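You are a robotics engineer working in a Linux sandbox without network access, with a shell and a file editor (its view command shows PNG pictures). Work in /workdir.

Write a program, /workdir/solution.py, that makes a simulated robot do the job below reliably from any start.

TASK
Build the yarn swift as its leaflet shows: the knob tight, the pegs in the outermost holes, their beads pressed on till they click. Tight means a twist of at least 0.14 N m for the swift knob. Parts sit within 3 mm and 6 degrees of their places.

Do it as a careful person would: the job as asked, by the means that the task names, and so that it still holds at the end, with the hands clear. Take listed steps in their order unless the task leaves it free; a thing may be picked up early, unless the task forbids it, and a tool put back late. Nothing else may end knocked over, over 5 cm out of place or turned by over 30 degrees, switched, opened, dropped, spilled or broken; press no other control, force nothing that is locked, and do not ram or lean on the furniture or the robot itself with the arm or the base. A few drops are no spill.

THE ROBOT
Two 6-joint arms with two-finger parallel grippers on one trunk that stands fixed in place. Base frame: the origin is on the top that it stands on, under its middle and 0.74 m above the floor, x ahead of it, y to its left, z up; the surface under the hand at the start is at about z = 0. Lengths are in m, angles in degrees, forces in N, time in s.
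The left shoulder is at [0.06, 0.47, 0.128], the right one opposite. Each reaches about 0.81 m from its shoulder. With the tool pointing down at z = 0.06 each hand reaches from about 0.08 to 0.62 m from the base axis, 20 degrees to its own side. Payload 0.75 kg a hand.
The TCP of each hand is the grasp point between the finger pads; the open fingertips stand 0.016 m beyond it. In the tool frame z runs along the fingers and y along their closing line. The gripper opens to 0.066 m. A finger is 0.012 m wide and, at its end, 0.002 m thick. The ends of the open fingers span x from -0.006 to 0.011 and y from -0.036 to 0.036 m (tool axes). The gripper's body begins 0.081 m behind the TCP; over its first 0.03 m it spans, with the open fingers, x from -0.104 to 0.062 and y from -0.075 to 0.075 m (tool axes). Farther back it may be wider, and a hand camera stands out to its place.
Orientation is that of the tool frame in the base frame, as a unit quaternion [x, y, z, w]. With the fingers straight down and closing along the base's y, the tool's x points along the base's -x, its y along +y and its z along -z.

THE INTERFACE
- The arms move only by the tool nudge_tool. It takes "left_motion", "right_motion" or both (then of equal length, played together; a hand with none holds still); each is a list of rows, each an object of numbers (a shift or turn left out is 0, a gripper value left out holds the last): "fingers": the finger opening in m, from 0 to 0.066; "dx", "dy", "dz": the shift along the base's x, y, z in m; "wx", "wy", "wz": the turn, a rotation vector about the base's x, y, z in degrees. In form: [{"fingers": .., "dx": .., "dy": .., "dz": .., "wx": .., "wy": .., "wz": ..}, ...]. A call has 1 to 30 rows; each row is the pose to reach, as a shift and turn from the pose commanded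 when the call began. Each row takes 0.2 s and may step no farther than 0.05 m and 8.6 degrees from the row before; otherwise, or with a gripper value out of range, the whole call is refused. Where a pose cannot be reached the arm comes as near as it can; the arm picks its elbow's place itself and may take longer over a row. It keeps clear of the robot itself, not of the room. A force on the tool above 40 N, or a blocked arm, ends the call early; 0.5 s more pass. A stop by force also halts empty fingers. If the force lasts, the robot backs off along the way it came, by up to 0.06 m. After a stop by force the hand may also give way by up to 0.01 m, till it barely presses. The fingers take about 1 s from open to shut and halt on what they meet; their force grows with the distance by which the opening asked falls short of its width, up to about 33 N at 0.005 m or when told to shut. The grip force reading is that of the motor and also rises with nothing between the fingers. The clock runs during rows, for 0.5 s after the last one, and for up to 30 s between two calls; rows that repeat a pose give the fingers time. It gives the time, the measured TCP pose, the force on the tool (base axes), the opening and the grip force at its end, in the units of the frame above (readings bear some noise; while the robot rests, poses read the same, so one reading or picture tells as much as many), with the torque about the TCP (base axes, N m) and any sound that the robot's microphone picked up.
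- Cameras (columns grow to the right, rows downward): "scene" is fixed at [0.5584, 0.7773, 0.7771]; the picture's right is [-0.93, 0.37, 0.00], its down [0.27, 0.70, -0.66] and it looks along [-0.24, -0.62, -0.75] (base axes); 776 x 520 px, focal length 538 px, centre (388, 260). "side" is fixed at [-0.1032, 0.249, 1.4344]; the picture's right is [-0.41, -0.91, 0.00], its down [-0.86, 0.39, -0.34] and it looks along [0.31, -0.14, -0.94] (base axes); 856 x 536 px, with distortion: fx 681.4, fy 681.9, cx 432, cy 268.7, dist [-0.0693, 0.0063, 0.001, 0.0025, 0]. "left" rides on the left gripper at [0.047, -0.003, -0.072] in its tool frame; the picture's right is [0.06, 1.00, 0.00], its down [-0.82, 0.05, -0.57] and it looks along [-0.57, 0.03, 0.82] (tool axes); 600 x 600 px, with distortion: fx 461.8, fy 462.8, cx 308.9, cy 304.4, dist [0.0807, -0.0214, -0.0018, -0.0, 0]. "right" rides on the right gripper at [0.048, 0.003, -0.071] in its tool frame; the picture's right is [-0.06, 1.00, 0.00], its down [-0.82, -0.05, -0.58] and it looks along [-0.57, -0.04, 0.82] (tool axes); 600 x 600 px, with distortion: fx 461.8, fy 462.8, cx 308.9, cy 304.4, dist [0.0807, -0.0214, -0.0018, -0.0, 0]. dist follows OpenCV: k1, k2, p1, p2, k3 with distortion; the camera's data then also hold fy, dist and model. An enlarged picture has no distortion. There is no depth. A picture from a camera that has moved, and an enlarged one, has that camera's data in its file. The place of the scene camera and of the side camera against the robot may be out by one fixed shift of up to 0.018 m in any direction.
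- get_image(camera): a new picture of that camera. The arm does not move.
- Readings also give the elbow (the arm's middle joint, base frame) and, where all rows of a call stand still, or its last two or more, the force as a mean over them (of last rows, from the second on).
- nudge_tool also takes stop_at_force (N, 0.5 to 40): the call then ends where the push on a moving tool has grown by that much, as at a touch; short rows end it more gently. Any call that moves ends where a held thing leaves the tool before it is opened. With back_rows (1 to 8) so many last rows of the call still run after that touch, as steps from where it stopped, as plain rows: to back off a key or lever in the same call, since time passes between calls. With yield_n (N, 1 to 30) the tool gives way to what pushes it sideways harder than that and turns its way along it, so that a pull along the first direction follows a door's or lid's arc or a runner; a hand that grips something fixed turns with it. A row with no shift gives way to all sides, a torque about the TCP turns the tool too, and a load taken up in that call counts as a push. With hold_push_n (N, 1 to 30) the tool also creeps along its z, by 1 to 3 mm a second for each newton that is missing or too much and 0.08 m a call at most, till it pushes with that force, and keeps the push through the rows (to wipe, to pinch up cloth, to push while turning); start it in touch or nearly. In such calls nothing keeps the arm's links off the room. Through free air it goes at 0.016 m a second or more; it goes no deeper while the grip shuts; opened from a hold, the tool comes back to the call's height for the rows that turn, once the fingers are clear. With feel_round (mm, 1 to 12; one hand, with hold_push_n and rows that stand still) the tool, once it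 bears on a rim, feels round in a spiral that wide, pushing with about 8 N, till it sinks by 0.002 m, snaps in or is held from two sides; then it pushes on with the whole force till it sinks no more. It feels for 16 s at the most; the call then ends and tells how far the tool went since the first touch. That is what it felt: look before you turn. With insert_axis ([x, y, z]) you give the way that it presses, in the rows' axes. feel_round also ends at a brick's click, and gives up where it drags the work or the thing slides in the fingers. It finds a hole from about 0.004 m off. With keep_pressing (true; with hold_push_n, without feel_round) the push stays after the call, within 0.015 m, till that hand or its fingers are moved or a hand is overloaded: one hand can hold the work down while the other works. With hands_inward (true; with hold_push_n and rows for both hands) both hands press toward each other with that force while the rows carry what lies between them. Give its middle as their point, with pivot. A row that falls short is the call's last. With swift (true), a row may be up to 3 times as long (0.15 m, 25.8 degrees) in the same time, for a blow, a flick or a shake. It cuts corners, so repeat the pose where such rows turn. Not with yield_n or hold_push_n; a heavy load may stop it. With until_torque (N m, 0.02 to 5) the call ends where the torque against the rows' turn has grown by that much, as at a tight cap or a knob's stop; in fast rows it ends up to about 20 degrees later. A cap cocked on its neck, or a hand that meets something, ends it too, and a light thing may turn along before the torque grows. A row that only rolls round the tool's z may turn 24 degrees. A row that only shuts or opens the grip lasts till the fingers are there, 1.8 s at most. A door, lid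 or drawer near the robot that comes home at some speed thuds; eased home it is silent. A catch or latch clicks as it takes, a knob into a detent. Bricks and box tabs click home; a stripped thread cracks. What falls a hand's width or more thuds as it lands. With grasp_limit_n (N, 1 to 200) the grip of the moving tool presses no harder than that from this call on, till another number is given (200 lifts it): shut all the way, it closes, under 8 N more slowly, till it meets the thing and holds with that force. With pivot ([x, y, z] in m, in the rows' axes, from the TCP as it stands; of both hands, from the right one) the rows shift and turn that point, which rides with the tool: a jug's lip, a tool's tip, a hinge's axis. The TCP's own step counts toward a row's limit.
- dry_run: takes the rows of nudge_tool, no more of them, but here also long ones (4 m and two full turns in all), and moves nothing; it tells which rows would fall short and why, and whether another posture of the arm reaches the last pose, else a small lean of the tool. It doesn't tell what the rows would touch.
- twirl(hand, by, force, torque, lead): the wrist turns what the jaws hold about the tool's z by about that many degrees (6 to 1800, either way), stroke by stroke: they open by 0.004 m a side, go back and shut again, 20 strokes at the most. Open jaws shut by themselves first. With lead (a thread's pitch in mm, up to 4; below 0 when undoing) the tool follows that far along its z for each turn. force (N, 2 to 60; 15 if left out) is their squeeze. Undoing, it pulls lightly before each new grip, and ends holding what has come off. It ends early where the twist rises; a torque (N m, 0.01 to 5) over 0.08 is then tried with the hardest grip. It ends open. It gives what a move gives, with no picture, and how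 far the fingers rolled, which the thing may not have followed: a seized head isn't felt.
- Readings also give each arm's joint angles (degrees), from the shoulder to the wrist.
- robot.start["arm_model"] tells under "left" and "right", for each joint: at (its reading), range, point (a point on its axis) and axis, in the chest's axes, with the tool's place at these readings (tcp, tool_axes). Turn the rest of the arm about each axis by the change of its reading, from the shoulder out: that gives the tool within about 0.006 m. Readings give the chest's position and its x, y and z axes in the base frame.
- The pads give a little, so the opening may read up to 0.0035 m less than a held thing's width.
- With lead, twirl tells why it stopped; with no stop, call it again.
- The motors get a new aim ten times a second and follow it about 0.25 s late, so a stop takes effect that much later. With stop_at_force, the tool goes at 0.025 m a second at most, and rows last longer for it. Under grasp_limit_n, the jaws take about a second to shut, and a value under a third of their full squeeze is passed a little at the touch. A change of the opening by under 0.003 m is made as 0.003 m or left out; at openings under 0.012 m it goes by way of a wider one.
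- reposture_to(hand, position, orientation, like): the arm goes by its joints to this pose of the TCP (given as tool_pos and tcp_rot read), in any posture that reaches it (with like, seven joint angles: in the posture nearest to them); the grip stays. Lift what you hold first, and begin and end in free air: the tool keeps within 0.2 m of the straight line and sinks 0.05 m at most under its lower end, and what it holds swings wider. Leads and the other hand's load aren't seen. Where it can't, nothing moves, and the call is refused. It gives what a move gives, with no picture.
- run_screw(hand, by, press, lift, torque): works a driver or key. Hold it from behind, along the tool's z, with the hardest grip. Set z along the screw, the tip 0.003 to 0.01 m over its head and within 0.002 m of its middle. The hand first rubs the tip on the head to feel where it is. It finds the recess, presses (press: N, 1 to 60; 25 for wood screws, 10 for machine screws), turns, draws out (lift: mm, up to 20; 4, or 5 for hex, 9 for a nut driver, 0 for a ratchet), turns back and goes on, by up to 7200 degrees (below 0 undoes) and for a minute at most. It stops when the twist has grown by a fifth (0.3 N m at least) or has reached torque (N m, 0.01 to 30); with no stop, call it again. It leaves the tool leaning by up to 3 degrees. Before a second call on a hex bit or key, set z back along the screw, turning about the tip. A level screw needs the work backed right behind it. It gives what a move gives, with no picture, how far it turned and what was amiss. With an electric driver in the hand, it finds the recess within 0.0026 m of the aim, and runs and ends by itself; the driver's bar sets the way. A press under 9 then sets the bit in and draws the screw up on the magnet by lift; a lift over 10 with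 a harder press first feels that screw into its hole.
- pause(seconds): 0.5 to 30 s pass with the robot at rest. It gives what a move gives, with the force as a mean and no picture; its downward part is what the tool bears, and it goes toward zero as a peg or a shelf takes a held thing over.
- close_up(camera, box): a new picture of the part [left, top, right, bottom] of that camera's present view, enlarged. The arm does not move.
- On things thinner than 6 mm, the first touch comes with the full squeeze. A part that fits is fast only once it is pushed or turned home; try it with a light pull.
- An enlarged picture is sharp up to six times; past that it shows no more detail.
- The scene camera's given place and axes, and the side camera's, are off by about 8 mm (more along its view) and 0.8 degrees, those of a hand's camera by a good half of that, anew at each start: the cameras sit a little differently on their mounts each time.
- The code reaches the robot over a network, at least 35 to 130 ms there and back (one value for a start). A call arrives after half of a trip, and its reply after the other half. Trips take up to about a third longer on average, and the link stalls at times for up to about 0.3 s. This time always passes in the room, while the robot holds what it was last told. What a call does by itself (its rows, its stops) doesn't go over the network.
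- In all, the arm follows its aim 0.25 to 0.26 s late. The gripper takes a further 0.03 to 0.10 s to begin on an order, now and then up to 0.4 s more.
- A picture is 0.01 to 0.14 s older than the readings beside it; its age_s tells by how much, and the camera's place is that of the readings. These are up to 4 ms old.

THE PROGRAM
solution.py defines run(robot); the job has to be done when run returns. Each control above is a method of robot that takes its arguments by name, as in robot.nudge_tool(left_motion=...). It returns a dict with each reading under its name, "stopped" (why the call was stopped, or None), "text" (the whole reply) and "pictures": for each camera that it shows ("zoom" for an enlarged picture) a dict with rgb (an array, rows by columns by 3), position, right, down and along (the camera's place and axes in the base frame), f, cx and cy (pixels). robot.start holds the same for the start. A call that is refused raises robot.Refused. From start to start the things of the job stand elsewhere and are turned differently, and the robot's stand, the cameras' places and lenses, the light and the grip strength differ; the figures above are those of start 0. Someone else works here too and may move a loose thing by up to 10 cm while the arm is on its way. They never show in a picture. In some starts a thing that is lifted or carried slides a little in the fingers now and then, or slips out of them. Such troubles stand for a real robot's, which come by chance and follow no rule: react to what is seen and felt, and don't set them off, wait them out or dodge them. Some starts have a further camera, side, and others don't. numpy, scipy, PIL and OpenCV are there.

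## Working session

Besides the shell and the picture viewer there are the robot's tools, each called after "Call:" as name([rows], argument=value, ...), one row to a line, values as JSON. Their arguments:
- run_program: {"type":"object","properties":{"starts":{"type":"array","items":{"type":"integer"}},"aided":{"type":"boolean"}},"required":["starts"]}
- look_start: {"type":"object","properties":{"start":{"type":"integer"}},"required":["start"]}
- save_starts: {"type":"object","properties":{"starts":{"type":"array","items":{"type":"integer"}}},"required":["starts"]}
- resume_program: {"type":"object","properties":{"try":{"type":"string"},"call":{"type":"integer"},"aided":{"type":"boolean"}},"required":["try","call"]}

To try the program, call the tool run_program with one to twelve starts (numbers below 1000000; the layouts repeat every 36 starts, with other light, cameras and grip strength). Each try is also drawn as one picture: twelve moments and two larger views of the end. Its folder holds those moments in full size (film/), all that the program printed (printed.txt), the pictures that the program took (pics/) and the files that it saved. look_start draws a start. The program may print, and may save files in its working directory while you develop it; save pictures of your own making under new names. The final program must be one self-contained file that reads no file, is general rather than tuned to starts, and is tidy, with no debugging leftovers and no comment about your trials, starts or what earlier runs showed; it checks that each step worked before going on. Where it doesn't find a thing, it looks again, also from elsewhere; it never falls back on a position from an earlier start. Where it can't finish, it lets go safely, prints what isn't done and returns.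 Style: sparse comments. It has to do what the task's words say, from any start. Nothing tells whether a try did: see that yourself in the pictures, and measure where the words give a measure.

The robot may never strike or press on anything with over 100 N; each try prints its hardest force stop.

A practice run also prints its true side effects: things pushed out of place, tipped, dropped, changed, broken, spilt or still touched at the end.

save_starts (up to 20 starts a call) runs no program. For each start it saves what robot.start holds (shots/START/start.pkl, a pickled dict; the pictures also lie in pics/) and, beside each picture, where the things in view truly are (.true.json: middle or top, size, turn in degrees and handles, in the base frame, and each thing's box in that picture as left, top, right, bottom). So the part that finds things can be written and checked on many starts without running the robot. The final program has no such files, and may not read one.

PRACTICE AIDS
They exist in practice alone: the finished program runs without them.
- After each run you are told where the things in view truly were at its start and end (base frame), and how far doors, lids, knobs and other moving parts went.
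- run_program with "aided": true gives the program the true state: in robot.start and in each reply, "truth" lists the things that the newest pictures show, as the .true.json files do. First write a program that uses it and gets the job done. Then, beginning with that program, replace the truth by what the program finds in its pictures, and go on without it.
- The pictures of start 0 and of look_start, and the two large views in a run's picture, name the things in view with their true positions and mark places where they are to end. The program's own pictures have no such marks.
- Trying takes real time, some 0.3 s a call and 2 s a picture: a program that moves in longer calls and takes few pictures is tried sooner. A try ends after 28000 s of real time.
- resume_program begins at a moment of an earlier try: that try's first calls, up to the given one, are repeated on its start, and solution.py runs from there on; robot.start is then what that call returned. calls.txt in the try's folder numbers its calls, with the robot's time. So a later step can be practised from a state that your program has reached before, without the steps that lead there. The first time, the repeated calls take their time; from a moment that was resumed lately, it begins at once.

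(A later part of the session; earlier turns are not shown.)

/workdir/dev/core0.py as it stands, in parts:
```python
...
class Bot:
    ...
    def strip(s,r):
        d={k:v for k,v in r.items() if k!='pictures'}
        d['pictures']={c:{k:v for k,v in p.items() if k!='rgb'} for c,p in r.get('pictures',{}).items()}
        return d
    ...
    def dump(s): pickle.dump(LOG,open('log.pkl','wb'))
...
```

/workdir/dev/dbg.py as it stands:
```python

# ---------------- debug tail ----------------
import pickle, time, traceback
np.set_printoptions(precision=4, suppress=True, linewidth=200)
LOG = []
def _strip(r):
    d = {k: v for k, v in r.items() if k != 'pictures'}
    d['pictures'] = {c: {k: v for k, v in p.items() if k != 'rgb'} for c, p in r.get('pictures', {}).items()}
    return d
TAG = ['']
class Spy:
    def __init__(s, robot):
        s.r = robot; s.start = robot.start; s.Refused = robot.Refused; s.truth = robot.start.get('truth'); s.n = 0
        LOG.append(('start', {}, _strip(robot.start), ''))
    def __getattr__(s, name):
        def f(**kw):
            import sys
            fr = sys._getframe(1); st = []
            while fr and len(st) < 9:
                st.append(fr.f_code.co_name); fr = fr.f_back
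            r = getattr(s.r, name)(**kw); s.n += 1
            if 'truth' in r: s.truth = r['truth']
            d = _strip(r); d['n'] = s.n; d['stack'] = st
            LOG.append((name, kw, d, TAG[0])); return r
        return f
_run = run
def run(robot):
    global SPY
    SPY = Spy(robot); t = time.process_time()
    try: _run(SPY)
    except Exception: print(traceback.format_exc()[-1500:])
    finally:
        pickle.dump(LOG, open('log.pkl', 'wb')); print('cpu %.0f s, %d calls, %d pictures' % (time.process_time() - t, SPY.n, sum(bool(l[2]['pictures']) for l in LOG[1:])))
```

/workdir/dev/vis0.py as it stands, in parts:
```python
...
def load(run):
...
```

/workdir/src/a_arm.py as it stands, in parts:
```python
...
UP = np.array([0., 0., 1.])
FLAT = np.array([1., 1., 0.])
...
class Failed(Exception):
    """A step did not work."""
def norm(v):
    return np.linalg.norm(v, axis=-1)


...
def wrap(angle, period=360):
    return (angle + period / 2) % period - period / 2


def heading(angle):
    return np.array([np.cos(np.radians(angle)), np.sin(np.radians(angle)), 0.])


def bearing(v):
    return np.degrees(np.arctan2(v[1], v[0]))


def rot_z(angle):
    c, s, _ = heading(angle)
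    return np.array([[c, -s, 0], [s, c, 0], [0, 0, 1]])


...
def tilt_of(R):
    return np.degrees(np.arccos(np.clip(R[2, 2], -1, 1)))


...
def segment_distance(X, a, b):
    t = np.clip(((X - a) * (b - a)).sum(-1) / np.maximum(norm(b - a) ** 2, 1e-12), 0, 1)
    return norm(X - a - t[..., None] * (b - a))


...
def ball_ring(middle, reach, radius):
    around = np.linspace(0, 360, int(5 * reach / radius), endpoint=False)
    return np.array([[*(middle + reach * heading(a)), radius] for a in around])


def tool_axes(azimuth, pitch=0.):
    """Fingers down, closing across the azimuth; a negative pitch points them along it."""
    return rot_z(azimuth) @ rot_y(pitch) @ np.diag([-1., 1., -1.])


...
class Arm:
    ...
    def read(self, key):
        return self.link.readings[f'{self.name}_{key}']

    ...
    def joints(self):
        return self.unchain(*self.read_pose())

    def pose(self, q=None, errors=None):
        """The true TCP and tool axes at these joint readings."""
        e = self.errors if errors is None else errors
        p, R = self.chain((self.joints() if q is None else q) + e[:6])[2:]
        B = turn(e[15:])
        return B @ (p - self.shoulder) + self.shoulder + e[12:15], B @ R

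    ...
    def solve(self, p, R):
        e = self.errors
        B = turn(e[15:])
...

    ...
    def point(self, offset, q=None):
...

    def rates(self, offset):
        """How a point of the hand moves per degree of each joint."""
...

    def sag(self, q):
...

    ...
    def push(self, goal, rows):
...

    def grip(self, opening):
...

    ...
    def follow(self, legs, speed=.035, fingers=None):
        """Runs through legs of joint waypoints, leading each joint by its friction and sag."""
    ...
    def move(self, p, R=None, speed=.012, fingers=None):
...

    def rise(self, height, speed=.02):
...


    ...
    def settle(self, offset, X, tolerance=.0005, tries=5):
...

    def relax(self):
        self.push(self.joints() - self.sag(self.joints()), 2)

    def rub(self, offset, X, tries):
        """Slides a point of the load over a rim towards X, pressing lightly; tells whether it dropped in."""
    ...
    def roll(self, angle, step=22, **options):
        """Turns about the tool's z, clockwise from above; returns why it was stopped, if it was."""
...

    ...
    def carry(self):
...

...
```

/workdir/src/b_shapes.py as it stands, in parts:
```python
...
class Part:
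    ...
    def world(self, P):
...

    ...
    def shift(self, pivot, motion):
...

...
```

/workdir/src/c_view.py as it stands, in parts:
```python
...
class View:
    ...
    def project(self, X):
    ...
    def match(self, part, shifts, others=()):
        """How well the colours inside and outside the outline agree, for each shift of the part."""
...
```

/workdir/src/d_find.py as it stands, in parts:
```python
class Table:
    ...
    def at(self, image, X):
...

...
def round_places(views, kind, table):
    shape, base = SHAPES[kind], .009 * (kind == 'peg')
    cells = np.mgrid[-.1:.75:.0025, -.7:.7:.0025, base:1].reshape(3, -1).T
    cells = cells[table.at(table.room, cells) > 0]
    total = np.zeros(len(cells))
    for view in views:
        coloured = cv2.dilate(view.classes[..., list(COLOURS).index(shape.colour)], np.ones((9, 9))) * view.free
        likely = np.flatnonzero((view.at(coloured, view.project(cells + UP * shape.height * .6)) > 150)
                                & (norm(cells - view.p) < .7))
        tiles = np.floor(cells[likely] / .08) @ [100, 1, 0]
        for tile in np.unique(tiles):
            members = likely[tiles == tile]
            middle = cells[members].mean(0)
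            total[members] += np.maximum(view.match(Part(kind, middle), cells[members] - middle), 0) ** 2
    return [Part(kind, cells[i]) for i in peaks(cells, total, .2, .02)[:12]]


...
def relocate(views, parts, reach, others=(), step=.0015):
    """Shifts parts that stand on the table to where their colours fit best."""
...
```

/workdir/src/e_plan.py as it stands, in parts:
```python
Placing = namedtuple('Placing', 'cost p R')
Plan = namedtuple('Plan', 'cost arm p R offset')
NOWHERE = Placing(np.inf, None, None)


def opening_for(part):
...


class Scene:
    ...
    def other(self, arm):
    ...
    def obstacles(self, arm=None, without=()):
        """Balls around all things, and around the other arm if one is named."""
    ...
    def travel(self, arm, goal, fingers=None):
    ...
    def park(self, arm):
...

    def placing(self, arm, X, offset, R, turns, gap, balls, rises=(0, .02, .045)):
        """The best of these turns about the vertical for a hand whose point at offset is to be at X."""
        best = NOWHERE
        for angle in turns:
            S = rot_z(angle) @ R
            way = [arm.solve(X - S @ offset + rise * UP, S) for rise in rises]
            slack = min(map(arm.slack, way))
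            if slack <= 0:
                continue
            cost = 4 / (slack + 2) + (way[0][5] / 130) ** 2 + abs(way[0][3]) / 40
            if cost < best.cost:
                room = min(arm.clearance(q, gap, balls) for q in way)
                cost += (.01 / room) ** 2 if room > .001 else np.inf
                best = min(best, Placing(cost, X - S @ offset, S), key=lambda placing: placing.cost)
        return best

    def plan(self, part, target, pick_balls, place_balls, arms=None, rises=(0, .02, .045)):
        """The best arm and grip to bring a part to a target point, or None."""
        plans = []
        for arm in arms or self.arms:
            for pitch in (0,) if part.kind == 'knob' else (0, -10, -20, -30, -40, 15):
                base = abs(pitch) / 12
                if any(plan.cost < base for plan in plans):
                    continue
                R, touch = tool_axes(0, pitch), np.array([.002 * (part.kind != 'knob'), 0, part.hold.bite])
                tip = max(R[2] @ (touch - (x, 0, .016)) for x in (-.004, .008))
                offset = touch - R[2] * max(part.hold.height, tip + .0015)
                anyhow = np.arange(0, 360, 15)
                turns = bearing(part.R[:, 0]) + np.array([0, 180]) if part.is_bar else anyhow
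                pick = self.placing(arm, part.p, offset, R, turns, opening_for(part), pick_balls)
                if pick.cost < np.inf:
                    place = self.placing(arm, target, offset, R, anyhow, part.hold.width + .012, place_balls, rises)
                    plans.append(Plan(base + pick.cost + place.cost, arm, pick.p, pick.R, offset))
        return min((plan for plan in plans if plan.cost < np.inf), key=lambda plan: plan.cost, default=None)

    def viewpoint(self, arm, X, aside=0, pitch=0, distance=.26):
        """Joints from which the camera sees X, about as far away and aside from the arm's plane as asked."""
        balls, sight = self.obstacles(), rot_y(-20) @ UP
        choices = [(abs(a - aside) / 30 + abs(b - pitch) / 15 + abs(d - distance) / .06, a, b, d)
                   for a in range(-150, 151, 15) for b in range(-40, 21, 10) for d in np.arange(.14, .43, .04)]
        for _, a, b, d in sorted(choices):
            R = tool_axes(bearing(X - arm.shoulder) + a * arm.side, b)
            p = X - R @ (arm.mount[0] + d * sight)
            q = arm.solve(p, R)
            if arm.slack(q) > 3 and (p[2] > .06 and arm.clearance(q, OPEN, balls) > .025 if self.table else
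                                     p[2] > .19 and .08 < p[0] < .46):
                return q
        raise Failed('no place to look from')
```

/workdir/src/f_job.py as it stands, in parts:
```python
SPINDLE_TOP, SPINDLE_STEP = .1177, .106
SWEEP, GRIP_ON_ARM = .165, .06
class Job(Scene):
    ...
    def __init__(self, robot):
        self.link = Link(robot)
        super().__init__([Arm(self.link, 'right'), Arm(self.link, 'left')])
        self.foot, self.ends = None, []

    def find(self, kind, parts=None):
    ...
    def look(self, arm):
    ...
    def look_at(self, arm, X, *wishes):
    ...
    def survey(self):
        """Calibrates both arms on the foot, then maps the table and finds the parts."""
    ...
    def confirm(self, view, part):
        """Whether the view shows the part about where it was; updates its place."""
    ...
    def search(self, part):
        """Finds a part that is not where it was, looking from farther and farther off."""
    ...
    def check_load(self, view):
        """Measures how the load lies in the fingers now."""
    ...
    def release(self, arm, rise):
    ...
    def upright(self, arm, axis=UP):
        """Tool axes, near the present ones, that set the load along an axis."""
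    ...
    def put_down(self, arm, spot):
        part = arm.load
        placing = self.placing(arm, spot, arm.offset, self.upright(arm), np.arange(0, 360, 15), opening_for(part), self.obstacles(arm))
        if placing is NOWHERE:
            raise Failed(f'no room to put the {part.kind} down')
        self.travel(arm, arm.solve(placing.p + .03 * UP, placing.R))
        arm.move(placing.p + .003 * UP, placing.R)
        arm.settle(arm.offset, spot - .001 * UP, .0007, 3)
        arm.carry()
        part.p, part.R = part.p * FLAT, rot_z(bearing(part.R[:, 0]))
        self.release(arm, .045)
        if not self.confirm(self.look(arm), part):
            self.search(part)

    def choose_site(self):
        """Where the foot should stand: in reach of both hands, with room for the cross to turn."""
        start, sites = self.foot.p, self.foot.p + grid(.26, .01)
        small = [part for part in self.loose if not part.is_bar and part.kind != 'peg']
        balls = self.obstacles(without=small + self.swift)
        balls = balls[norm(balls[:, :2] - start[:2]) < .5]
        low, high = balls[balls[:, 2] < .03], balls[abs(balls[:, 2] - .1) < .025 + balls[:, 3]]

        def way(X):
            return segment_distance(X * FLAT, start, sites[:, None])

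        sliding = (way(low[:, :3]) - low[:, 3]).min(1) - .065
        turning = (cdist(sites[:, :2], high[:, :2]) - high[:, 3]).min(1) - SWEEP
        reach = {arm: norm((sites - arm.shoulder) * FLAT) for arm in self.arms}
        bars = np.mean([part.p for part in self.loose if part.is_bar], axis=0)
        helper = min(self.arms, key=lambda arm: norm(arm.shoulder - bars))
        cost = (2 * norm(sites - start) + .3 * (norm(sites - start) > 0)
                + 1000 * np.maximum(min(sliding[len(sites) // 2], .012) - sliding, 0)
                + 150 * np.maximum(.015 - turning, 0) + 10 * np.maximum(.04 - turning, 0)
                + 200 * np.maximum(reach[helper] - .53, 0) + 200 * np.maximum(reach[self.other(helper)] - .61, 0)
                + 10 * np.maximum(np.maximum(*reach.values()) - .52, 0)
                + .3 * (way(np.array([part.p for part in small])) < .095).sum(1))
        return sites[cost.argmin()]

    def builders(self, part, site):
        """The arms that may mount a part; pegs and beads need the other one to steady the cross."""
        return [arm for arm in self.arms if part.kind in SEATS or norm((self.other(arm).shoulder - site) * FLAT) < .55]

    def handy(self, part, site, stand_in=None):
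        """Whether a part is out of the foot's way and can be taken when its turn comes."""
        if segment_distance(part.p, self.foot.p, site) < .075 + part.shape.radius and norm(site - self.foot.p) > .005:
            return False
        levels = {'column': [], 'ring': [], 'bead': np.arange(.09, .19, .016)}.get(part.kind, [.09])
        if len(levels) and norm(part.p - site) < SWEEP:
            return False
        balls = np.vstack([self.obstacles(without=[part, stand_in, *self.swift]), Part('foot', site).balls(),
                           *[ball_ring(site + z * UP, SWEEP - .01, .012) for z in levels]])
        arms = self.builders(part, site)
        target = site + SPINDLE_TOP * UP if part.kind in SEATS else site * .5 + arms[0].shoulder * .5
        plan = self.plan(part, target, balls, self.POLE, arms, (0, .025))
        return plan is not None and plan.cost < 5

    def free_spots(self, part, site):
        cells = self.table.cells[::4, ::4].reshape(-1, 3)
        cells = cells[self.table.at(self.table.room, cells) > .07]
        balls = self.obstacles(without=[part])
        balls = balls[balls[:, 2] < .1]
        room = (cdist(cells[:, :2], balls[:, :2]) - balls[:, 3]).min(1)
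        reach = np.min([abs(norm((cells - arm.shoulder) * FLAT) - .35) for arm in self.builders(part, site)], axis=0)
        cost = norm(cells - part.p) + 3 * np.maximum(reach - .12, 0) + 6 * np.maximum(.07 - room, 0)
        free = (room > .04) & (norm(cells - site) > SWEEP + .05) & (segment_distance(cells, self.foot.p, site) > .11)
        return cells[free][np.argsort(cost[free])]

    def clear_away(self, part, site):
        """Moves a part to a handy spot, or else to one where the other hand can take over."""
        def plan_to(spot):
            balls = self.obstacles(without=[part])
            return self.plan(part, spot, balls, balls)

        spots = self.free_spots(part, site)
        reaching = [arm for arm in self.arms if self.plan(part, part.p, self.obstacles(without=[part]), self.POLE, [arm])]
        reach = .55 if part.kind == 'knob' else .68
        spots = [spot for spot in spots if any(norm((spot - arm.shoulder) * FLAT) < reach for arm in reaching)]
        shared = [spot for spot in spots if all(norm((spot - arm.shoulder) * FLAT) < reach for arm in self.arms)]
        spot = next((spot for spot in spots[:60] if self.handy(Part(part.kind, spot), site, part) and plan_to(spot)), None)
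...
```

View /workdir/view/m.png

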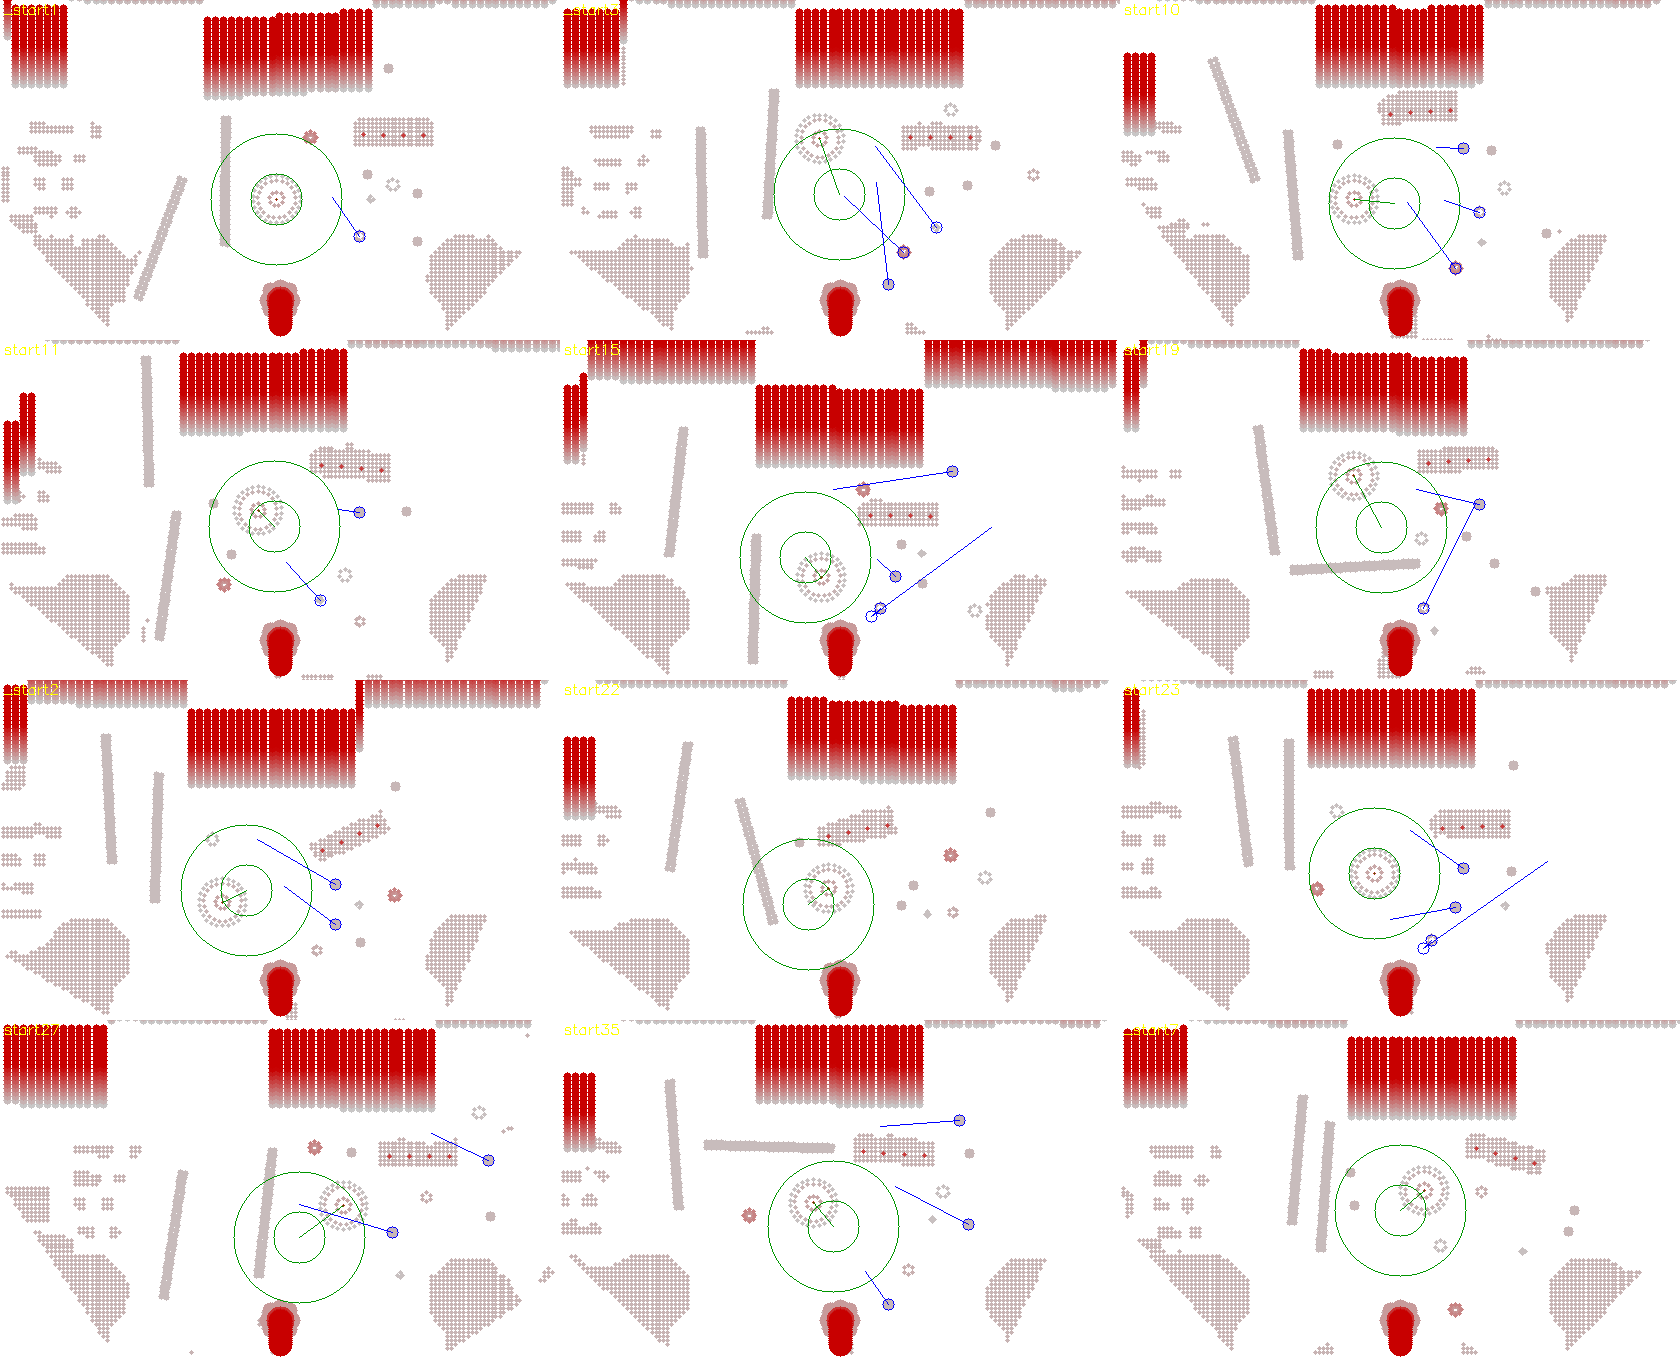

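```bash
cd /workdir && python3 - <<'E'
s=open('src/e_plan.py').read()
s=s.replace('''    def placing(self, arm, X, offset, R, turns, gap, balls, rises=(0, .02, .045)):''','''    def placing(self, arm, X, offset, R, gap, balls, turns=ANY_TURN, rises=RISES, roll=0):''')
s=s.replace("(way[0][5] / 130) ** 2","((way[0][5] - roll) / 130) ** 2")
s=s.replace("NOWHERE = Placing(np.inf, None, None)\n","NOWHERE = Placing(np.inf, None, None)\nANY_TURN, RISES = range(0, 360, 15), (0, .02, .045)\n")
a=s.index("    def plan(");b=s.index("    def viewpoint")
s=s[:a]+'''    def plan(self, part, balls, target=None, arms=None, rises=RISES):
        """The best arm and grip to take a part from among the balls and bring it to a target, or None."""
        plans, there = [], self.obstacles(without=[part, *self.swift])
        for arm in arms or self.arms:
            for pitch in (0,) if part.kind == 'knob' else (0, -10, -20, -30, -40, 15):
                cost = abs(pitch) / 12
                if any(plan.cost < cost for plan in plans):
                    continue
                R, touch = tool_axes(0, pitch), np.array([.002 * (part.kind != 'knob'), 0, part.hold.bite])
                tip = max(R[2] @ (touch - (x, 0, .016)) for x in (-.004, .008))
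                offset = touch - R[2] * max(part.hold.height, tip + .0015)
                turns = bearing(part.R[:, 0]) + np.array([0, 180]) if part.is_bar else ANY_TURN
                pick = self.placing(arm, part.p, offset, R, opening_for(part), balls, turns)
                if pick is not NOWHERE and target is not None:
                    cost += self.placing(arm, target, offset, R, opening_for(part), there, rises=rises).cost
                plans.append(Plan(cost + pick.cost, arm, pick.p, pick.R, offset))
        return min((plan for plan in plans if plan.cost < np.inf), key=lambda plan: plan.cost, default=None)

'''+s[b:]
open('src/e_plan.py','w').write(s)

s=open('src/d_find.py').read()
s=s.replace("view.project(cells + UP * shape.height * .6)","view.project(cells + UP * (.012 if kind == 'foot' else shape.height * .6))")
open('src/d_find.py','w').write(s)

s=open('src/a_arm.py').read()
s=s.replace('''    def relax(self):''','''    def press(self, depth, rows=3):
        """Leans on what lies below, as hard as if to sink by that depth."""
        q, goal = self.joints(), self.command.copy()
        step = depth / -self.rates(np.zeros(3))[2, 1]
        goal[1] = q[1] + step + self.FRICTION[1] * np.sign(step) - self.sag(q)[1]
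        self.push(goal, rows)

    def relax(self):''')
open('src/a_arm.py','w').write(s)

s=open('src/f_job.py').read()
s=s.replace("self.foot, self.ends = None, []","self.foot, self.pegs, self.beads = None, {}, {}")
s=s.replace("self.upright(arm), np.arange(0, 360, 15), opening_for(part), self.obstacles(arm))","self.upright(arm), opening_for(part), self.obstacles(arm))")
s=s.replace('''        balls = self.obstacles(without=small + self.swift)
        balls = balls[norm(balls[:, :2] - start[:2]) < .5]
''','''        first_peg = min(self.find('peg'), key=lambda peg: norm(peg.p - start * FLAT), default=None)
        balls = self.obstacles(without=[first_peg, *small, *self.swift])
        balls = balls[norm(balls[:, :2] - start[:2]) < .5]
''')
s=s.replace("+ 150 * np.maximum(.015 - turning, 0) + 10 * np.maximum(.04 - turning, 0)","+ 300 * np.maximum(.014 - turning, 0) + 15 * np.maximum(.04 - turning, 0)")
s=s.replace("reach[helper] - .53, 0)","reach[helper] - .535, 0)")
s=s.replace("+ 10 * np.maximum(np.maximum(*reach.values()) - .52, 0)","+ 10 * np.maximum(np.maximum(*reach.values()) - .52, 0) + .5 * (np.maximum(*reach.values()) > .54)")
a=s.index("    def builders(")
s=s[:a]+'''    def builders(self, part, site):
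        """The arms that may mount a part; pegs and beads need the other one to steady the cross."""
        near = [arm for arm in self.arms if norm((arm.shoulder - site) * FLAT) < .552]
        return near if part.kind == 'knob' else self.arms if part.kind in SEATS else [self.other(arm) for arm in near]

    def plan_mount(self, part, site, balls):
        if part.kind not in SEATS:
            return self.plan(part, balls, None, self.builders(part, site))
        return self.plan(part, balls, site + SPINDLE_TOP * UP, self.builders(part, site), (0, .022, SEATS[part.kind] - SPINDLE_TOP))

    def handy(self, part, site, stand_in=None):
        """Whether a part is out of the foot's way and can be taken when its turn comes."""
        if norm(site - self.foot.p) > .005 and segment_distance(part.p, self.foot.p, site) < .075 + part.shape.radius:
            return False
        levels = {'column': [], 'ring': [], 'bead': np.arange(.09, .19, .016)}.get(part.kind, [.09])
        if len(levels) and norm(part.p - site) < SWEEP:
            return False
        gone = [other for other in self.loose if list(KIT).index(other.kind) < list(KIT).index(part.kind)]
        balls = np.vstack([self.obstacles(without=[part, stand_in, *gone, *self.swift]), Part('foot', site).balls(),
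                           *[ball_ring(site + z * UP, SWEEP - .005, .012) for z in levels]])
        plan = self.plan_mount(part, site, balls)
        return plan is not None and plan.cost < (4 if stand_in else 9)

    def free_spots(self, part, site):
        """Bare places on the table, off the foot's way, with the roomy ones near the part first."""
        cells = self.table.cells[::4, ::4].reshape(-1, 3)
        cells = cells[self.table.at(self.table.room, cells) > .07]
        balls = self.obstacles(without=[part])
        balls = balls[balls[:, 2] < .1]
        room = (cdist(cells[:, :2], balls[:, :2]) - balls[:, 3]).min(1)
        reach = np.min([abs(norm((cells - arm.shoulder) * FLAT) - .35) for arm in self.builders(part, site)], axis=0)
        cost = norm(cells - part.p) + 3 * np.maximum(reach - .12, 0) + 6 * np.maximum(.07 - room, 0)
        free = (room > .04) & (segment_distance(cells, self.foot.p, site) > .11)
        return cells[free][np.argsort(cost[free])]

    def clear_away(self, part, site):
        """Moves a part to a handy spot, or else to one where the other hand can take over."""
        def plan_to(spot):
            return self.plan(part, self.obstacles(without=[part]), spot)

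        def within(arm, spot):
            return norm((spot - arm.shoulder) * FLAT) < (.55 if part.kind == 'knob' else .66)

        reaching = [arm for arm in self.arms if self.plan(part, self.obstacles(without=[part]), None, [arm])]
        spots = [spot for spot in self.free_spots(part, site) if any(within(arm, spot) for arm in reaching)]
        outer = [spot for spot in spots if norm(spot - site) > SWEEP + .06 and any(within(arm, spot) for arm in self.builders(part, site))]
        spot = next((spot for spot in outer[:40] if self.handy(Part(part.kind, spot), site, part) and plan_to(spot)), None)
        if spot is None and len(reaching) == 1:
            taker, balls = [self.other(reaching[0])], self.obstacles(without=[part])
            shared = [spot for spot in spots if within(taker[0], spot)]
            spot = next((spot for spot in shared[:40] if plan_to(spot) and self.plan(Part(part.kind, spot), balls, None, taker)), None)
        if spot is None:
            raise Failed(f'no spot for the {part.kind}')
        trace('away', part, spot=spot)
        arm = self.pick(part, lambda: plan_to(spot))
        arm.rise(.02)
        self.put_down(arm, spot)

    def slide_foot(self, site):
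        foot, was = self.foot, self.foot.p.copy()
        arm = self.pick(foot, lambda: self.plan(foot, self.obstacles(without=[foot]), site, rises=(0, .04, .09)))
        if norm(foot.p - was) < .01:
            p, R = arm.pose()
            for _ in range(3):
                miss = (site - arm.point(arm.offset)) * FLAT
                if norm(miss) > .004:
                    p = p + miss
                    arm.move(p, R, .008)
            arm.relax()
            arm.carry()
            foot.p, foot.R = foot.p * FLAT, np.eye(3)
        self.release(arm, .095)
        if not self.confirm(self.look_at(arm, foot.p), foot):
            self.search(foot)

    def make_room(self):
        """Clears the place where the swift is to stand, and slides the foot there."""
        site = self.choose_site()
        for _ in range(14):
            trace('site', self.foot, site=site)
            movable = [part for part in self.loose if not part.is_bar and part.kind != 'peg']
            awkward = next((part for part in movable if not self.handy(part, site)), None)
            if awkward:
                self.clear_away(awkward, site)
            elif norm(site - self.foot.p) > .005:
                self.slide_foot(site)
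                site = self.choose_site()
                site = site if norm(site - self.foot.p) > .015 else self.foot.p
            else:
                return

    def hub(self):
        return self.foot.p + (SEATS['teal arm'] + Bar.height / 2) * UP

    def cross_yaw(self):
        return bearing(self.find('teal arm', self.swift)[0].R[:, 0])

    def spin(self, parts, angle):
        for part in parts:
            part.shift(self.hub(), np.r_[0, 0, 0, 0, 0, angle])

    def track(self, view, shift=0, swing=0):
        """Updates where the swift stands and how its cross is turned and tipped; tells how well it fits."""
        cross, others = self.cross(), self.loose + self.swift
        post = [part for part in self.swift if part not in cross]
        if shift:
            relocate([view], post, shift, others)
        met = fit([view], post, [.0015, .0015, 0, 0, 0, 0], others)
        if cross:
            bars = [part for part in cross if part.is_bar]
            back = self.hub() - bars[0].world(Bar.height / 2 * UP)
            for part in cross:
                part.p = part.p + back
            angles, scores = np.arange(-swing, swing + .1, 1.5), []
            for angle in angles:
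                self.spin(bars, angle)
                scores.append(sum(view.match(bar, np.zeros((1, 3)))[0] for bar in bars) - abs(angle) / 1000)
                self.spin(bars, -angle)
            self.spin(cross, angles[np.argmax(scores)])
            met = fit([view], cross, [.0005, .0005, .0004, 1.5, 1.5, 2], others, self.hub(), reaches=(12, 8, 5, 3, 2))
        trace('track', self.foot, met=met, cross=cross)
        return met

    def engage(self, arm, seat, depth, tries):
        """From above its seat, feels the load into the mouth that lies that much higher."""
        for attempt in range(6):
            view = self.look(arm)
            self.check_load(view)
            self.track(view, 0, 3)
            place = seat(view)
            X, R = place.world(depth * UP), self.upright(arm, place.R[:, 2])
            if place.kind == 'orange arm':
                R = rot_z(wrap(bearing(place.R[:, 0]) - bearing(R @ arm.load_axes[:, 0]), 180)) @ R
            arm.move(X + .006 * UP - R @ arm.offset, R, .007)
            arm.settle(arm.offset, X + .004 * UP, .0004)
            trace('aim', arm.load, arm=arm, miss=arm.point(arm.offset) - X, X=X)
            if arm.rub(arm.offset, X, tries):
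                trace('in', arm.load, arm=arm, miss=arm.point(arm.offset) - X)
                return place, R
            trace('missed', arm.load, arm=arm, miss=arm.point(arm.offset) - X)
            arm.move(X + .022 * UP - R @ arm.offset, R, .007)
        raise Failed(f'the {arm.load.kind} would not go on')

    def lower(self, arm, X, R):
        """Slides the engaged load down to X, working it free where it catches."""
        for _ in range(12):
            P = arm.point(arm.offset)
            if P[2] < X[2] + .0015:
                return
            z = max(X[2] - .003, P[2] - (.035 if P[2] < SPINDLE_STEP - .004 else .016))
            arm.move(X * FLAT + z * UP - R @ arm.offset, R, .008)
            P = arm.point(arm.offset)
            trace('lower', arm.load, arm=arm, miss=P - X)
            if P[2] > max(z + .005, X[2] + .0015):
                arm.relax()
                if arm.load.kind == 'orange arm' and P[2] < SPINDLE_STEP - .004:
                    arm.press(.006)
                    for angle in 3, -6, 9, -6:
                        arm.roll(angle, 2)
                else:
                    arm.rub(arm.offset, X * FLAT + P[2] * UP, 4)
        raise Failed(f'the {arm.load.kind} sticks')

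    def mounted(self, part, place):
        part.p, part.R = place.p, place.R
        self.loose.remove(part)
        self.swift.append(part)

    def bar_yaws(self, bar):
        """Directions in which to lay a bar on the spindle."""
        if bar.kind == 'orange arm':
            return self.cross_yaw() + np.array([90, 270])
        high, second = self.obstacles(without=self.swift), self.find('orange arm')[0].balls()
        high = high[abs(high[:, 2] - .09) < .01 + high[:, 3]]

        def room(balls, yaw):
            half = SWEEP * heading(yaw)
            return max((segment_distance(balls[:, :3] * FLAT, self.foot.p - half, self.foot.p + half) - balls[:, 3]).min() - .014, .001)

        best = min(range(0, 180, 5), key=lambda yaw: 1 / min(room(high, yaw), room(high, yaw + 90)) + 1 / room(second, yaw))
        return best + np.array([0, 180])

    def stack(self, kind):
        """Puts a part over the spindle."""
        part = self.find(kind)[0]
        arm = self.pick(part, lambda: self.plan_mount(part, self.foot.p, self.obstacles(without=[part])))
        arm.rise(.02)
        R = self.upright(arm)
        turns = self.bar_yaws(part) - bearing(R @ arm.load_axes[:, 0]) if part.is_bar else ANY_TURN
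        yaw = 0

        def seat(_):
            return Part(kind, self.foot.p + SEATS[kind] * UP, rot_z(self.cross_yaw() + 90 if kind == 'orange arm' else yaw))

        placing = self.placing(arm, self.foot.p + SPINDLE_TOP * UP, arm.offset, R, opening_for(part), self.obstacles(arm, self.swift),
                               turns, (0, .022, SEATS[kind] - SPINDLE_TOP), -160 * (kind == 'knob'))
        if placing is NOWHERE:
            raise Failed(f'no room to mount the {kind}')
        self.travel(arm, arm.solve(placing.p + .022 * UP, placing.R))
        yaw = bearing(placing.R @ arm.load_axes[:, 0])
        place, R = self.engage(arm, seat, SPINDLE_TOP - SEATS[kind], 8)
        if kind == 'knob':
            return self.screw(arm)
        self.lower(arm, place.p + .0105 * UP * (kind == 'orange arm'), R)
        arm.relax()
        self.mounted(part, place)
        self.release(arm, max(.135 - arm.pose()[0][2], 0) + .025)
        view = self.look(arm)
        self.track(view, 0, 6)
        trace('seated', part, view=view, job=self)

    def screw(self, arm):
        """Turns the engaged knob home, stroke by stroke."""
        knob = arm.load
        arm.press(.004)
        for stroke in range(14):
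            stopped = arm.roll(162 - arm.command[5], 14, until_torque=.12)
            trace('stroke', knob, arm=arm, stopped=stopped)
            if stopped:
                self.link.adrift.discard(arm.name)
                break
            arm.carry()
            arm.grip(.05)
            if arm.load:
                arm.load = None
                self.mounted(knob, Part('knob', self.foot.p + knob.p[2] * UP))
            arm.roll(-160 - arm.command[5])
            view = self.look(arm)
            met = fit([view], [knob], [.002, .002, .001, 0, 0, 0])
            trace('knob', knob, met=met, arm=arm)
            back = (knob.p - self.foot.p) * FLAT
            for part in self.swift:
                part.p = part.p + back * (part is not knob)
            offset = UP * (knob.hold.height + knob.hold.bite)
            arm.settle(offset, knob.p, .0005)
            arm.grip(0)
        for _ in range(4):
            arm.roll(2, 1)
            trace('tight', knob, arm=arm)
        arm.relax()
        knob.p = self.foot.p + SEATS['knob'] * UP
        arm.load = knob
        self.release(arm, .04)

    def straddle(self, angle):
        """The pose of a hand over the arm of the cross that points that way."""
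        return self.hub() + GRIP_ON_ARM * heading(angle) + .012 * UP, tool_axes(angle + 180)

    def steady(self, helper, ends):
        """Turns one of these ends of the cross to the other hand and holds it there; returns that end."""
        wanted = bearing(self.other(helper).shoulder - helper.shoulder)
        self.track(self.look_at(helper, self.hub(), 0, -10, .26), .009, 45)
        while True:
            def remaining(end):
                return ((wanted - self.cross_yaw() - 90 * end) * helper.side + 35) % 360 - 35

            end = min(ends, key=remaining)
            later = max(int((remaining(end) - 10) // 90), 0)
            grasped = 90 * (end + 2 + later * helper.side)
            p, R = self.straddle(self.cross_yaw() + grasped)
            self.travel(helper, helper.solve(p + .04 * UP, R), .044)
            self.track(self.look(helper), 0, 6)
            start = self.cross_yaw() + grasped
            angle = wrap(wanted + 180 - start)
            helper.move(*self.straddle(start))
            arc = [helper.solve(*self.straddle(a)) for a in start + np.linspace(0, angle, 20)]
            helper.follow([[helper.joints(), *arc]], .008)
            self.spin(self.cross(), angle)
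            if not later:
                break
            helper.rise(.04)
        self.helper = helper
        if abs(helper.grip(0) - Bar.width) > .004:
            raise Failed('the cross was not gripped')
        helper.press(-.006)
        helper.relax()
        self.track(self.look(helper), 0, 6)
        return end

    def let_go_of_cross(self):
        helper, self.helper = self.helper, None
        helper.relax()
        helper.grip(.044)
        helper.rise(.045)

    def hole(self, end):
        bar = self.find('orange arm' if end % 2 else 'teal arm', self.swift)[0]
        outward = np.sign(bar.R[:, 0] @ heading(self.cross_yaw() + 90 * end))
        return Part('peg', bar.world(np.array([outward * Bar.HOLES[-1], 0, .0048])), bar.R)

    def bring_over(self, arm, place, depth):
        rim = [part for part in self.swift if part.is_bar or norm((part.p - place.p) * FLAT) < .02]
        placing = self.placing(arm, place.world(depth * UP), arm.offset, self.upright(arm, place.R[:, 2]), opening_for(place),
                               self.obstacles(arm, rim), rises=(0, .022, -depth))
        if placing is NOWHERE:
            raise Failed(f'no room to mount the {place.kind}')
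        self.travel(arm, arm.solve(placing.p + .022 * UP, placing.R))

    def fetch(self, kind):
        """Takes the nearest part of a kind that can be taken, and waits with it out of the way."""
        def plan(part):
            return self.plan_mount(part, self.foot.p, self.obstacles(without=[part]))

        parts = sorted(self.find(kind), key=lambda part: norm(part.p - self.foot.p))
        part = next((part for part in parts if plan(part)), parts[0])
        arm = self.pick(part, lambda: plan(part))
        arm.rise(.025, .008)
        self.park(arm)
        return arm, part

    def set_peg(self):
        arm, peg = self.fetch('peg')
        end = self.steady(self.other(arm), set(range(4)) - set(self.pegs))
        self.bring_over(arm, self.hole(end), .011)
        place, R = self.engage(arm, lambda _: self.hole(end), .011, 3)
        self.lower(arm, place.p, R)
        arm.relax()
        self.pegs[end] = peg
        self.mounted(peg, place)
        self.release(arm, .07)
        view = self.look(arm)
        self.track(view)
        trace('seated', peg, view=view, job=self)
        self.let_go_of_cross()

    def set_bead(self):
        arm, bead = self.fetch('bead')
        end = self.steady(self.other(arm), set(self.pegs) - set(self.beads))
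        peg = self.pegs[end]

        def seat(view):
            if view:
                met = fit([view], [peg], [.0004, .0004, .0003, 1.2, 1.2, 0], self.loose + self.swift)
                trace('peg', peg, met=met)
            return Part('bead', peg.world(.0805 * UP), peg.R)

        self.bring_over(arm, seat(None), .0085)
        place, R = self.engage(arm, seat, .0085, 3)
        self.link.sounds = ''
        for depth in np.arange(.005, .04, .003):
            arm.press(depth)
            trace('press', bead, arm=arm, miss=arm.point(arm.offset) - place.p, heard=self.link.sounds)
            if 'snap' in self.link.sounds:
                break
            if depth < .006:
                self.helper.press(.004)
        else:
            raise Failed('the bead did not click')
        arm.relax()
        self.beads[end] = bead
        self.mounted(bead, place)
        self.release(arm, .04)
        view = self.look(arm)
        trace('seated', bead, view=view, job=self)
        self.let_go_of_cross()

    def build(self):
        self.survey()
        self.make_room()
        for kind in SEATS:
            self.stack(kind)
        for step in [self.set_peg] * 4 + [self.set_bead] * 4:
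            step()
        for arm in self.arms:
            self.park(arm)


def run(robot):
    Job(robot).build()
'''
open('src/f_job.py','w').write(s)

open('dev/dbg.py','w').write('''

# ---------------- debug tail ----------------
import pickle, time, traceback, sys, copy
np.set_printoptions(precision=4, suppress=True, linewidth=200)
LOG, TR = [], []
KIND={'swift foot':'foot','turned column':'column','bearing ring':'ring','brass collar':'collar','teal swift arm':'teal arm','orange swift arm':'orange arm','swift peg':'peg','swift knob':'knob','peg bead':'bead'}
def _strip(r):
    d = {k: v for k, v in r.items() if k not in ('pictures', 'text')}
    d['pictures'] = {c: {k: v for k, v in p.items() if k != 'rgb'} for c, p in r.get('pictures', {}).items()}
    return d
JOB = [None]
_init = Job.__init__
def _i(s, r):
    _init(s, r); JOB[0] = s
Job.__init__ = _i
def _state(j):
    a = lambda x: None if x is None else np.array(x)
    P = j.swift + j.loose; ix = lambda p: P.index(p) if p in P else None
    return dict(parts=[(p.kind, a(p.p), a(p.R)) for p in P], nswift=len(j.swift), pegs={k: ix(v) for k, v in j.pegs.items()}, beads={k: ix(v) for k, v in j.beads.items()},
                helper=j.helper and j.helper.name, arms={m.name: (a(m.errors), a(m.command), ix(m.load), a(m.offset), a(m.load_axes), a(m.table_colour), m.mount) for m in j.arms})
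class Spy:
    def __init__(s, robot):
        s.r = robot; s.start = robot.start; s.Refused = robot.Refused; s.truth = robot.start.get('truth'); s.n = 0; s.clock = 0
        LOG.append(('start', {}, _strip(robot.start), ''))
    def __getattr__(s, name):
        def f(**kw):
            fr = sys._getframe(1); st = []
            while fr and len(st) < 12:
                st.append(fr.f_code.co_name); fr = fr.f_back
            r = getattr(s.r, name)(**kw); s.n += 1; s.clock = r.get('clock', s.clock)
            if 'truth' in r: s.truth = r['truth']
            d = _strip(r); d['n'] = s.n; d['stack'] = st
            if d['pictures'] and JOB[0]: d['state'] = _state(JOB[0])
            if r.get('stopped') or r.get('heard'): TR.append('%d %s %s %s' % (s.n, st[2:6], r.get('heard') or '', (r.get('stopped') or '')[:100]))
            LOG.append((name, kw, d, '')); return r
        return f
def _f(v):
    if isinstance(v, np.ndarray): return str((v * 1000).round(1).tolist()).replace(' ', '')
    if isinstance(v, float): return '%.2f' % v
    return str(v)[:60]
def trace(what, part=None, **k):
    o = ['%d %.0fs %s' % (SPY.n, SPY.clock, what)]
    if part is not None:
        o.append('%s %s' % (part.kind, _f(part.p)))
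        T = [t for t in SPY.truth or [] if KIND.get(t['name']) == part.kind]
        if T and what in ('confirm', 'gripped', 'load', 'seated', 'found', 'knob', 'track', 'peg'):
            c = part.world(UP * (part.shape.height / 2)); t = min(T, key=lambda t: norm(t['centre'] - c))
            o.append('err%s tilt%d/%.1f' % (_f(c - t['centre']), t['tilt'], tilt_of(part.R)))
    a = k.pop('arm', None)
    if a:
        o.append('%s g%.1f F%s' % (a.name[0], a.read('finger_gap') * 1000, str(a.read('wrist_force')).replace(' ', '')))
        if what in ('stroke', 'tight'): o.append('T%.2f q6 %.1f %s' % (a.read('wrist_torque')[2], a.joints()[5], _f(a.pose()[0])))
        if what in ('gripped', 'load'): o.append('off' + _f(a.offset))
    if 'plan' in k: p = k.pop('plan'); o.append('cost%.1f pitch%.0f' % (p.cost, 180 - tilt_of(p.R)))
    if 'cross' in k:
        c = k.pop('cross')
        if c:
            t = [t for t in SPY.truth or [] if KIND.get(t['name']) == 'teal arm']
            o.append('yaw%.1f tilt%.1f' % (bearing(c[0].R[:, 0]), tilt_of(c[0].R)) + (' (%d,%d)' % (t[0]['yaw'], t[0]['tilt']) if t else ''))
    if 'view' in k:
        v, j = k.pop('view'), k.pop('job'); c = copy.copy(part); oth = [p for p in j.loose + j.swift if p is not part]
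        m = fit([v], [c], [.0005, .0005, .002, 0, 0, 0], oth); o.append('met%.2f d%s match%.2f' % (m, _f(c.p - part.p), v.match(c, np.zeros((1, 3)), oth)[0]))
    TR.append(' '.join(o + ['%s=%s' % (n, _f(v)) for n, v in k.items()]))
_run = run
def run(robot):
    global SPY
    SPY = Spy(robot); t = time.process_time()
    try: _run(SPY)
    except Exception:
        e = traceback.format_exc(); TR.append(e); print(' | '.join(l.strip()[-60:] for l in e.split('\\n') if 'line' in l or 'Error' in l or 'Failed' in l)[-420:])
    finally:
        j = JOB[0]; pickle.dump(LOG, open('log.pkl', 'wb')); open('trace.txt', 'w').write('\\n'.join(TR) + '\\n')
        if j and j.table: pickle.dump((j.table.__dict__, j.fixed, _state(j)), open('end.pkl', 'wb'))
        print('cpu %.0f s, %d calls, %d mounted' % (time.process_time() - t, SPY.n, len(j.swift) if j else 0))
''')
open('dev/build.py','w').write('''import glob,sys,re
s=''.join(open(f).read().rstrip('\\n')+'\\n\\n' for f in sorted(glob.glob('/workdir/src/*.py'))).rstrip('\\n')+'\\n'
s=re.sub(r'\\n\\n+(?=(class|def|@lru_cache|[A-Z_]+ = ))',lambda m:m.group(0) if m.group(0).count('\\n')<=3 else '\\n\\n\\n',s)
if 'final' in sys.argv: s=''.join(l for l in s.splitlines(True) if not l.strip().startswith('trace('))
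else: s+=open('/workdir/dev/dbg.py').read()+''.join(open(f).read() for f in sys.argv[1:])
open('/workdir/solution.py','w').write(s);compile(s,'s','exec');print(len(s.splitlines()),'lines')
''')
E
python3 dev/build.py; cd dev; OMP_NUM_THREADS=1 python3 p1.py
```

```text
1704 lines
_start1 [0.2521 0.0085]->[0.2521 0.0085] [0.52 0.5 ] ['knob:r0.7'] t 0 2
_start3 [0.4034 0.0503]->[0.2634 0.0003] [0.51 0.51] ['column:r0.6', 'collar:r0.8', 'bead:r0.6'] t 0 5
start10 [0.2522 0.1148]->[0.2422 0.0148] [0.52 0.49] ['column:r0.6', 'knob:r0.6', 'bead:r0.8', 'bead:l0.6'] t 0 6
start11 [0.3241 0.0547]->[0.2941 0.0047] [0.53 0.52] ['collar:r0.7', 'bead:r0.7', 'bead:l0.8', 'bead:l1.3'] t 0 7
start15 [0.1571 0.0465]->[0.2171 0.0365] [0.53 0.46] ['bead:l1.0', 'bead:r1.7', 'bead:r0.6'] t 0 7
start19 [0.41   0.1154]->[0.28   0.0154] [0.53 0.51] ['ring:r1.1', 'bead:r0.7', 'bead:r1.9'] t 0 5
_start2 [0.1941 0.1439]->[0.2341 0.0239] [0.52 0.48] ['knob:r1.2', 'bead:l0.7', 'bead:l0.9'] t 0 5
start22 [0.2294 0.0279]->[0.2094 0.0779] [0.57 0.42] ['knob:r0.9', 'knob:l1.4', 'bead:l2.9'] t 0 4
start23 [0.266 0.063]->[0.246 0.013] [0.52 0.49] ['bead:l1.2', 'bead:r1.1'] t 0 4
start27 [ 0.2852 -0.1586]->[ 0.2052 -0.0486] [0.45 0.54] ['bead:l1.2'] t 0 2
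start35 [0.2926 0.0663]->[0.2426 0.0163] [0.52 0.49] ['bead:r1.5', 'bead:r1.1', 'bead:r7.1'] t 0 5
_start7 [ 0.3234 -0.0607]->[ 0.2734 -0.0007] [0.52 0.52] ['bead:l0.9', 'bead:l0.7'] t 0 2
```

```bash
cd /workdir && wc -l src/*.py
```

```text
  369 src/a_arm.py
  187 src/b_shapes.py
  267 src/c_view.py
  125 src/d_find.py
  132 src/e_plan.py
  547 src/f_job.py
 1627 total
```

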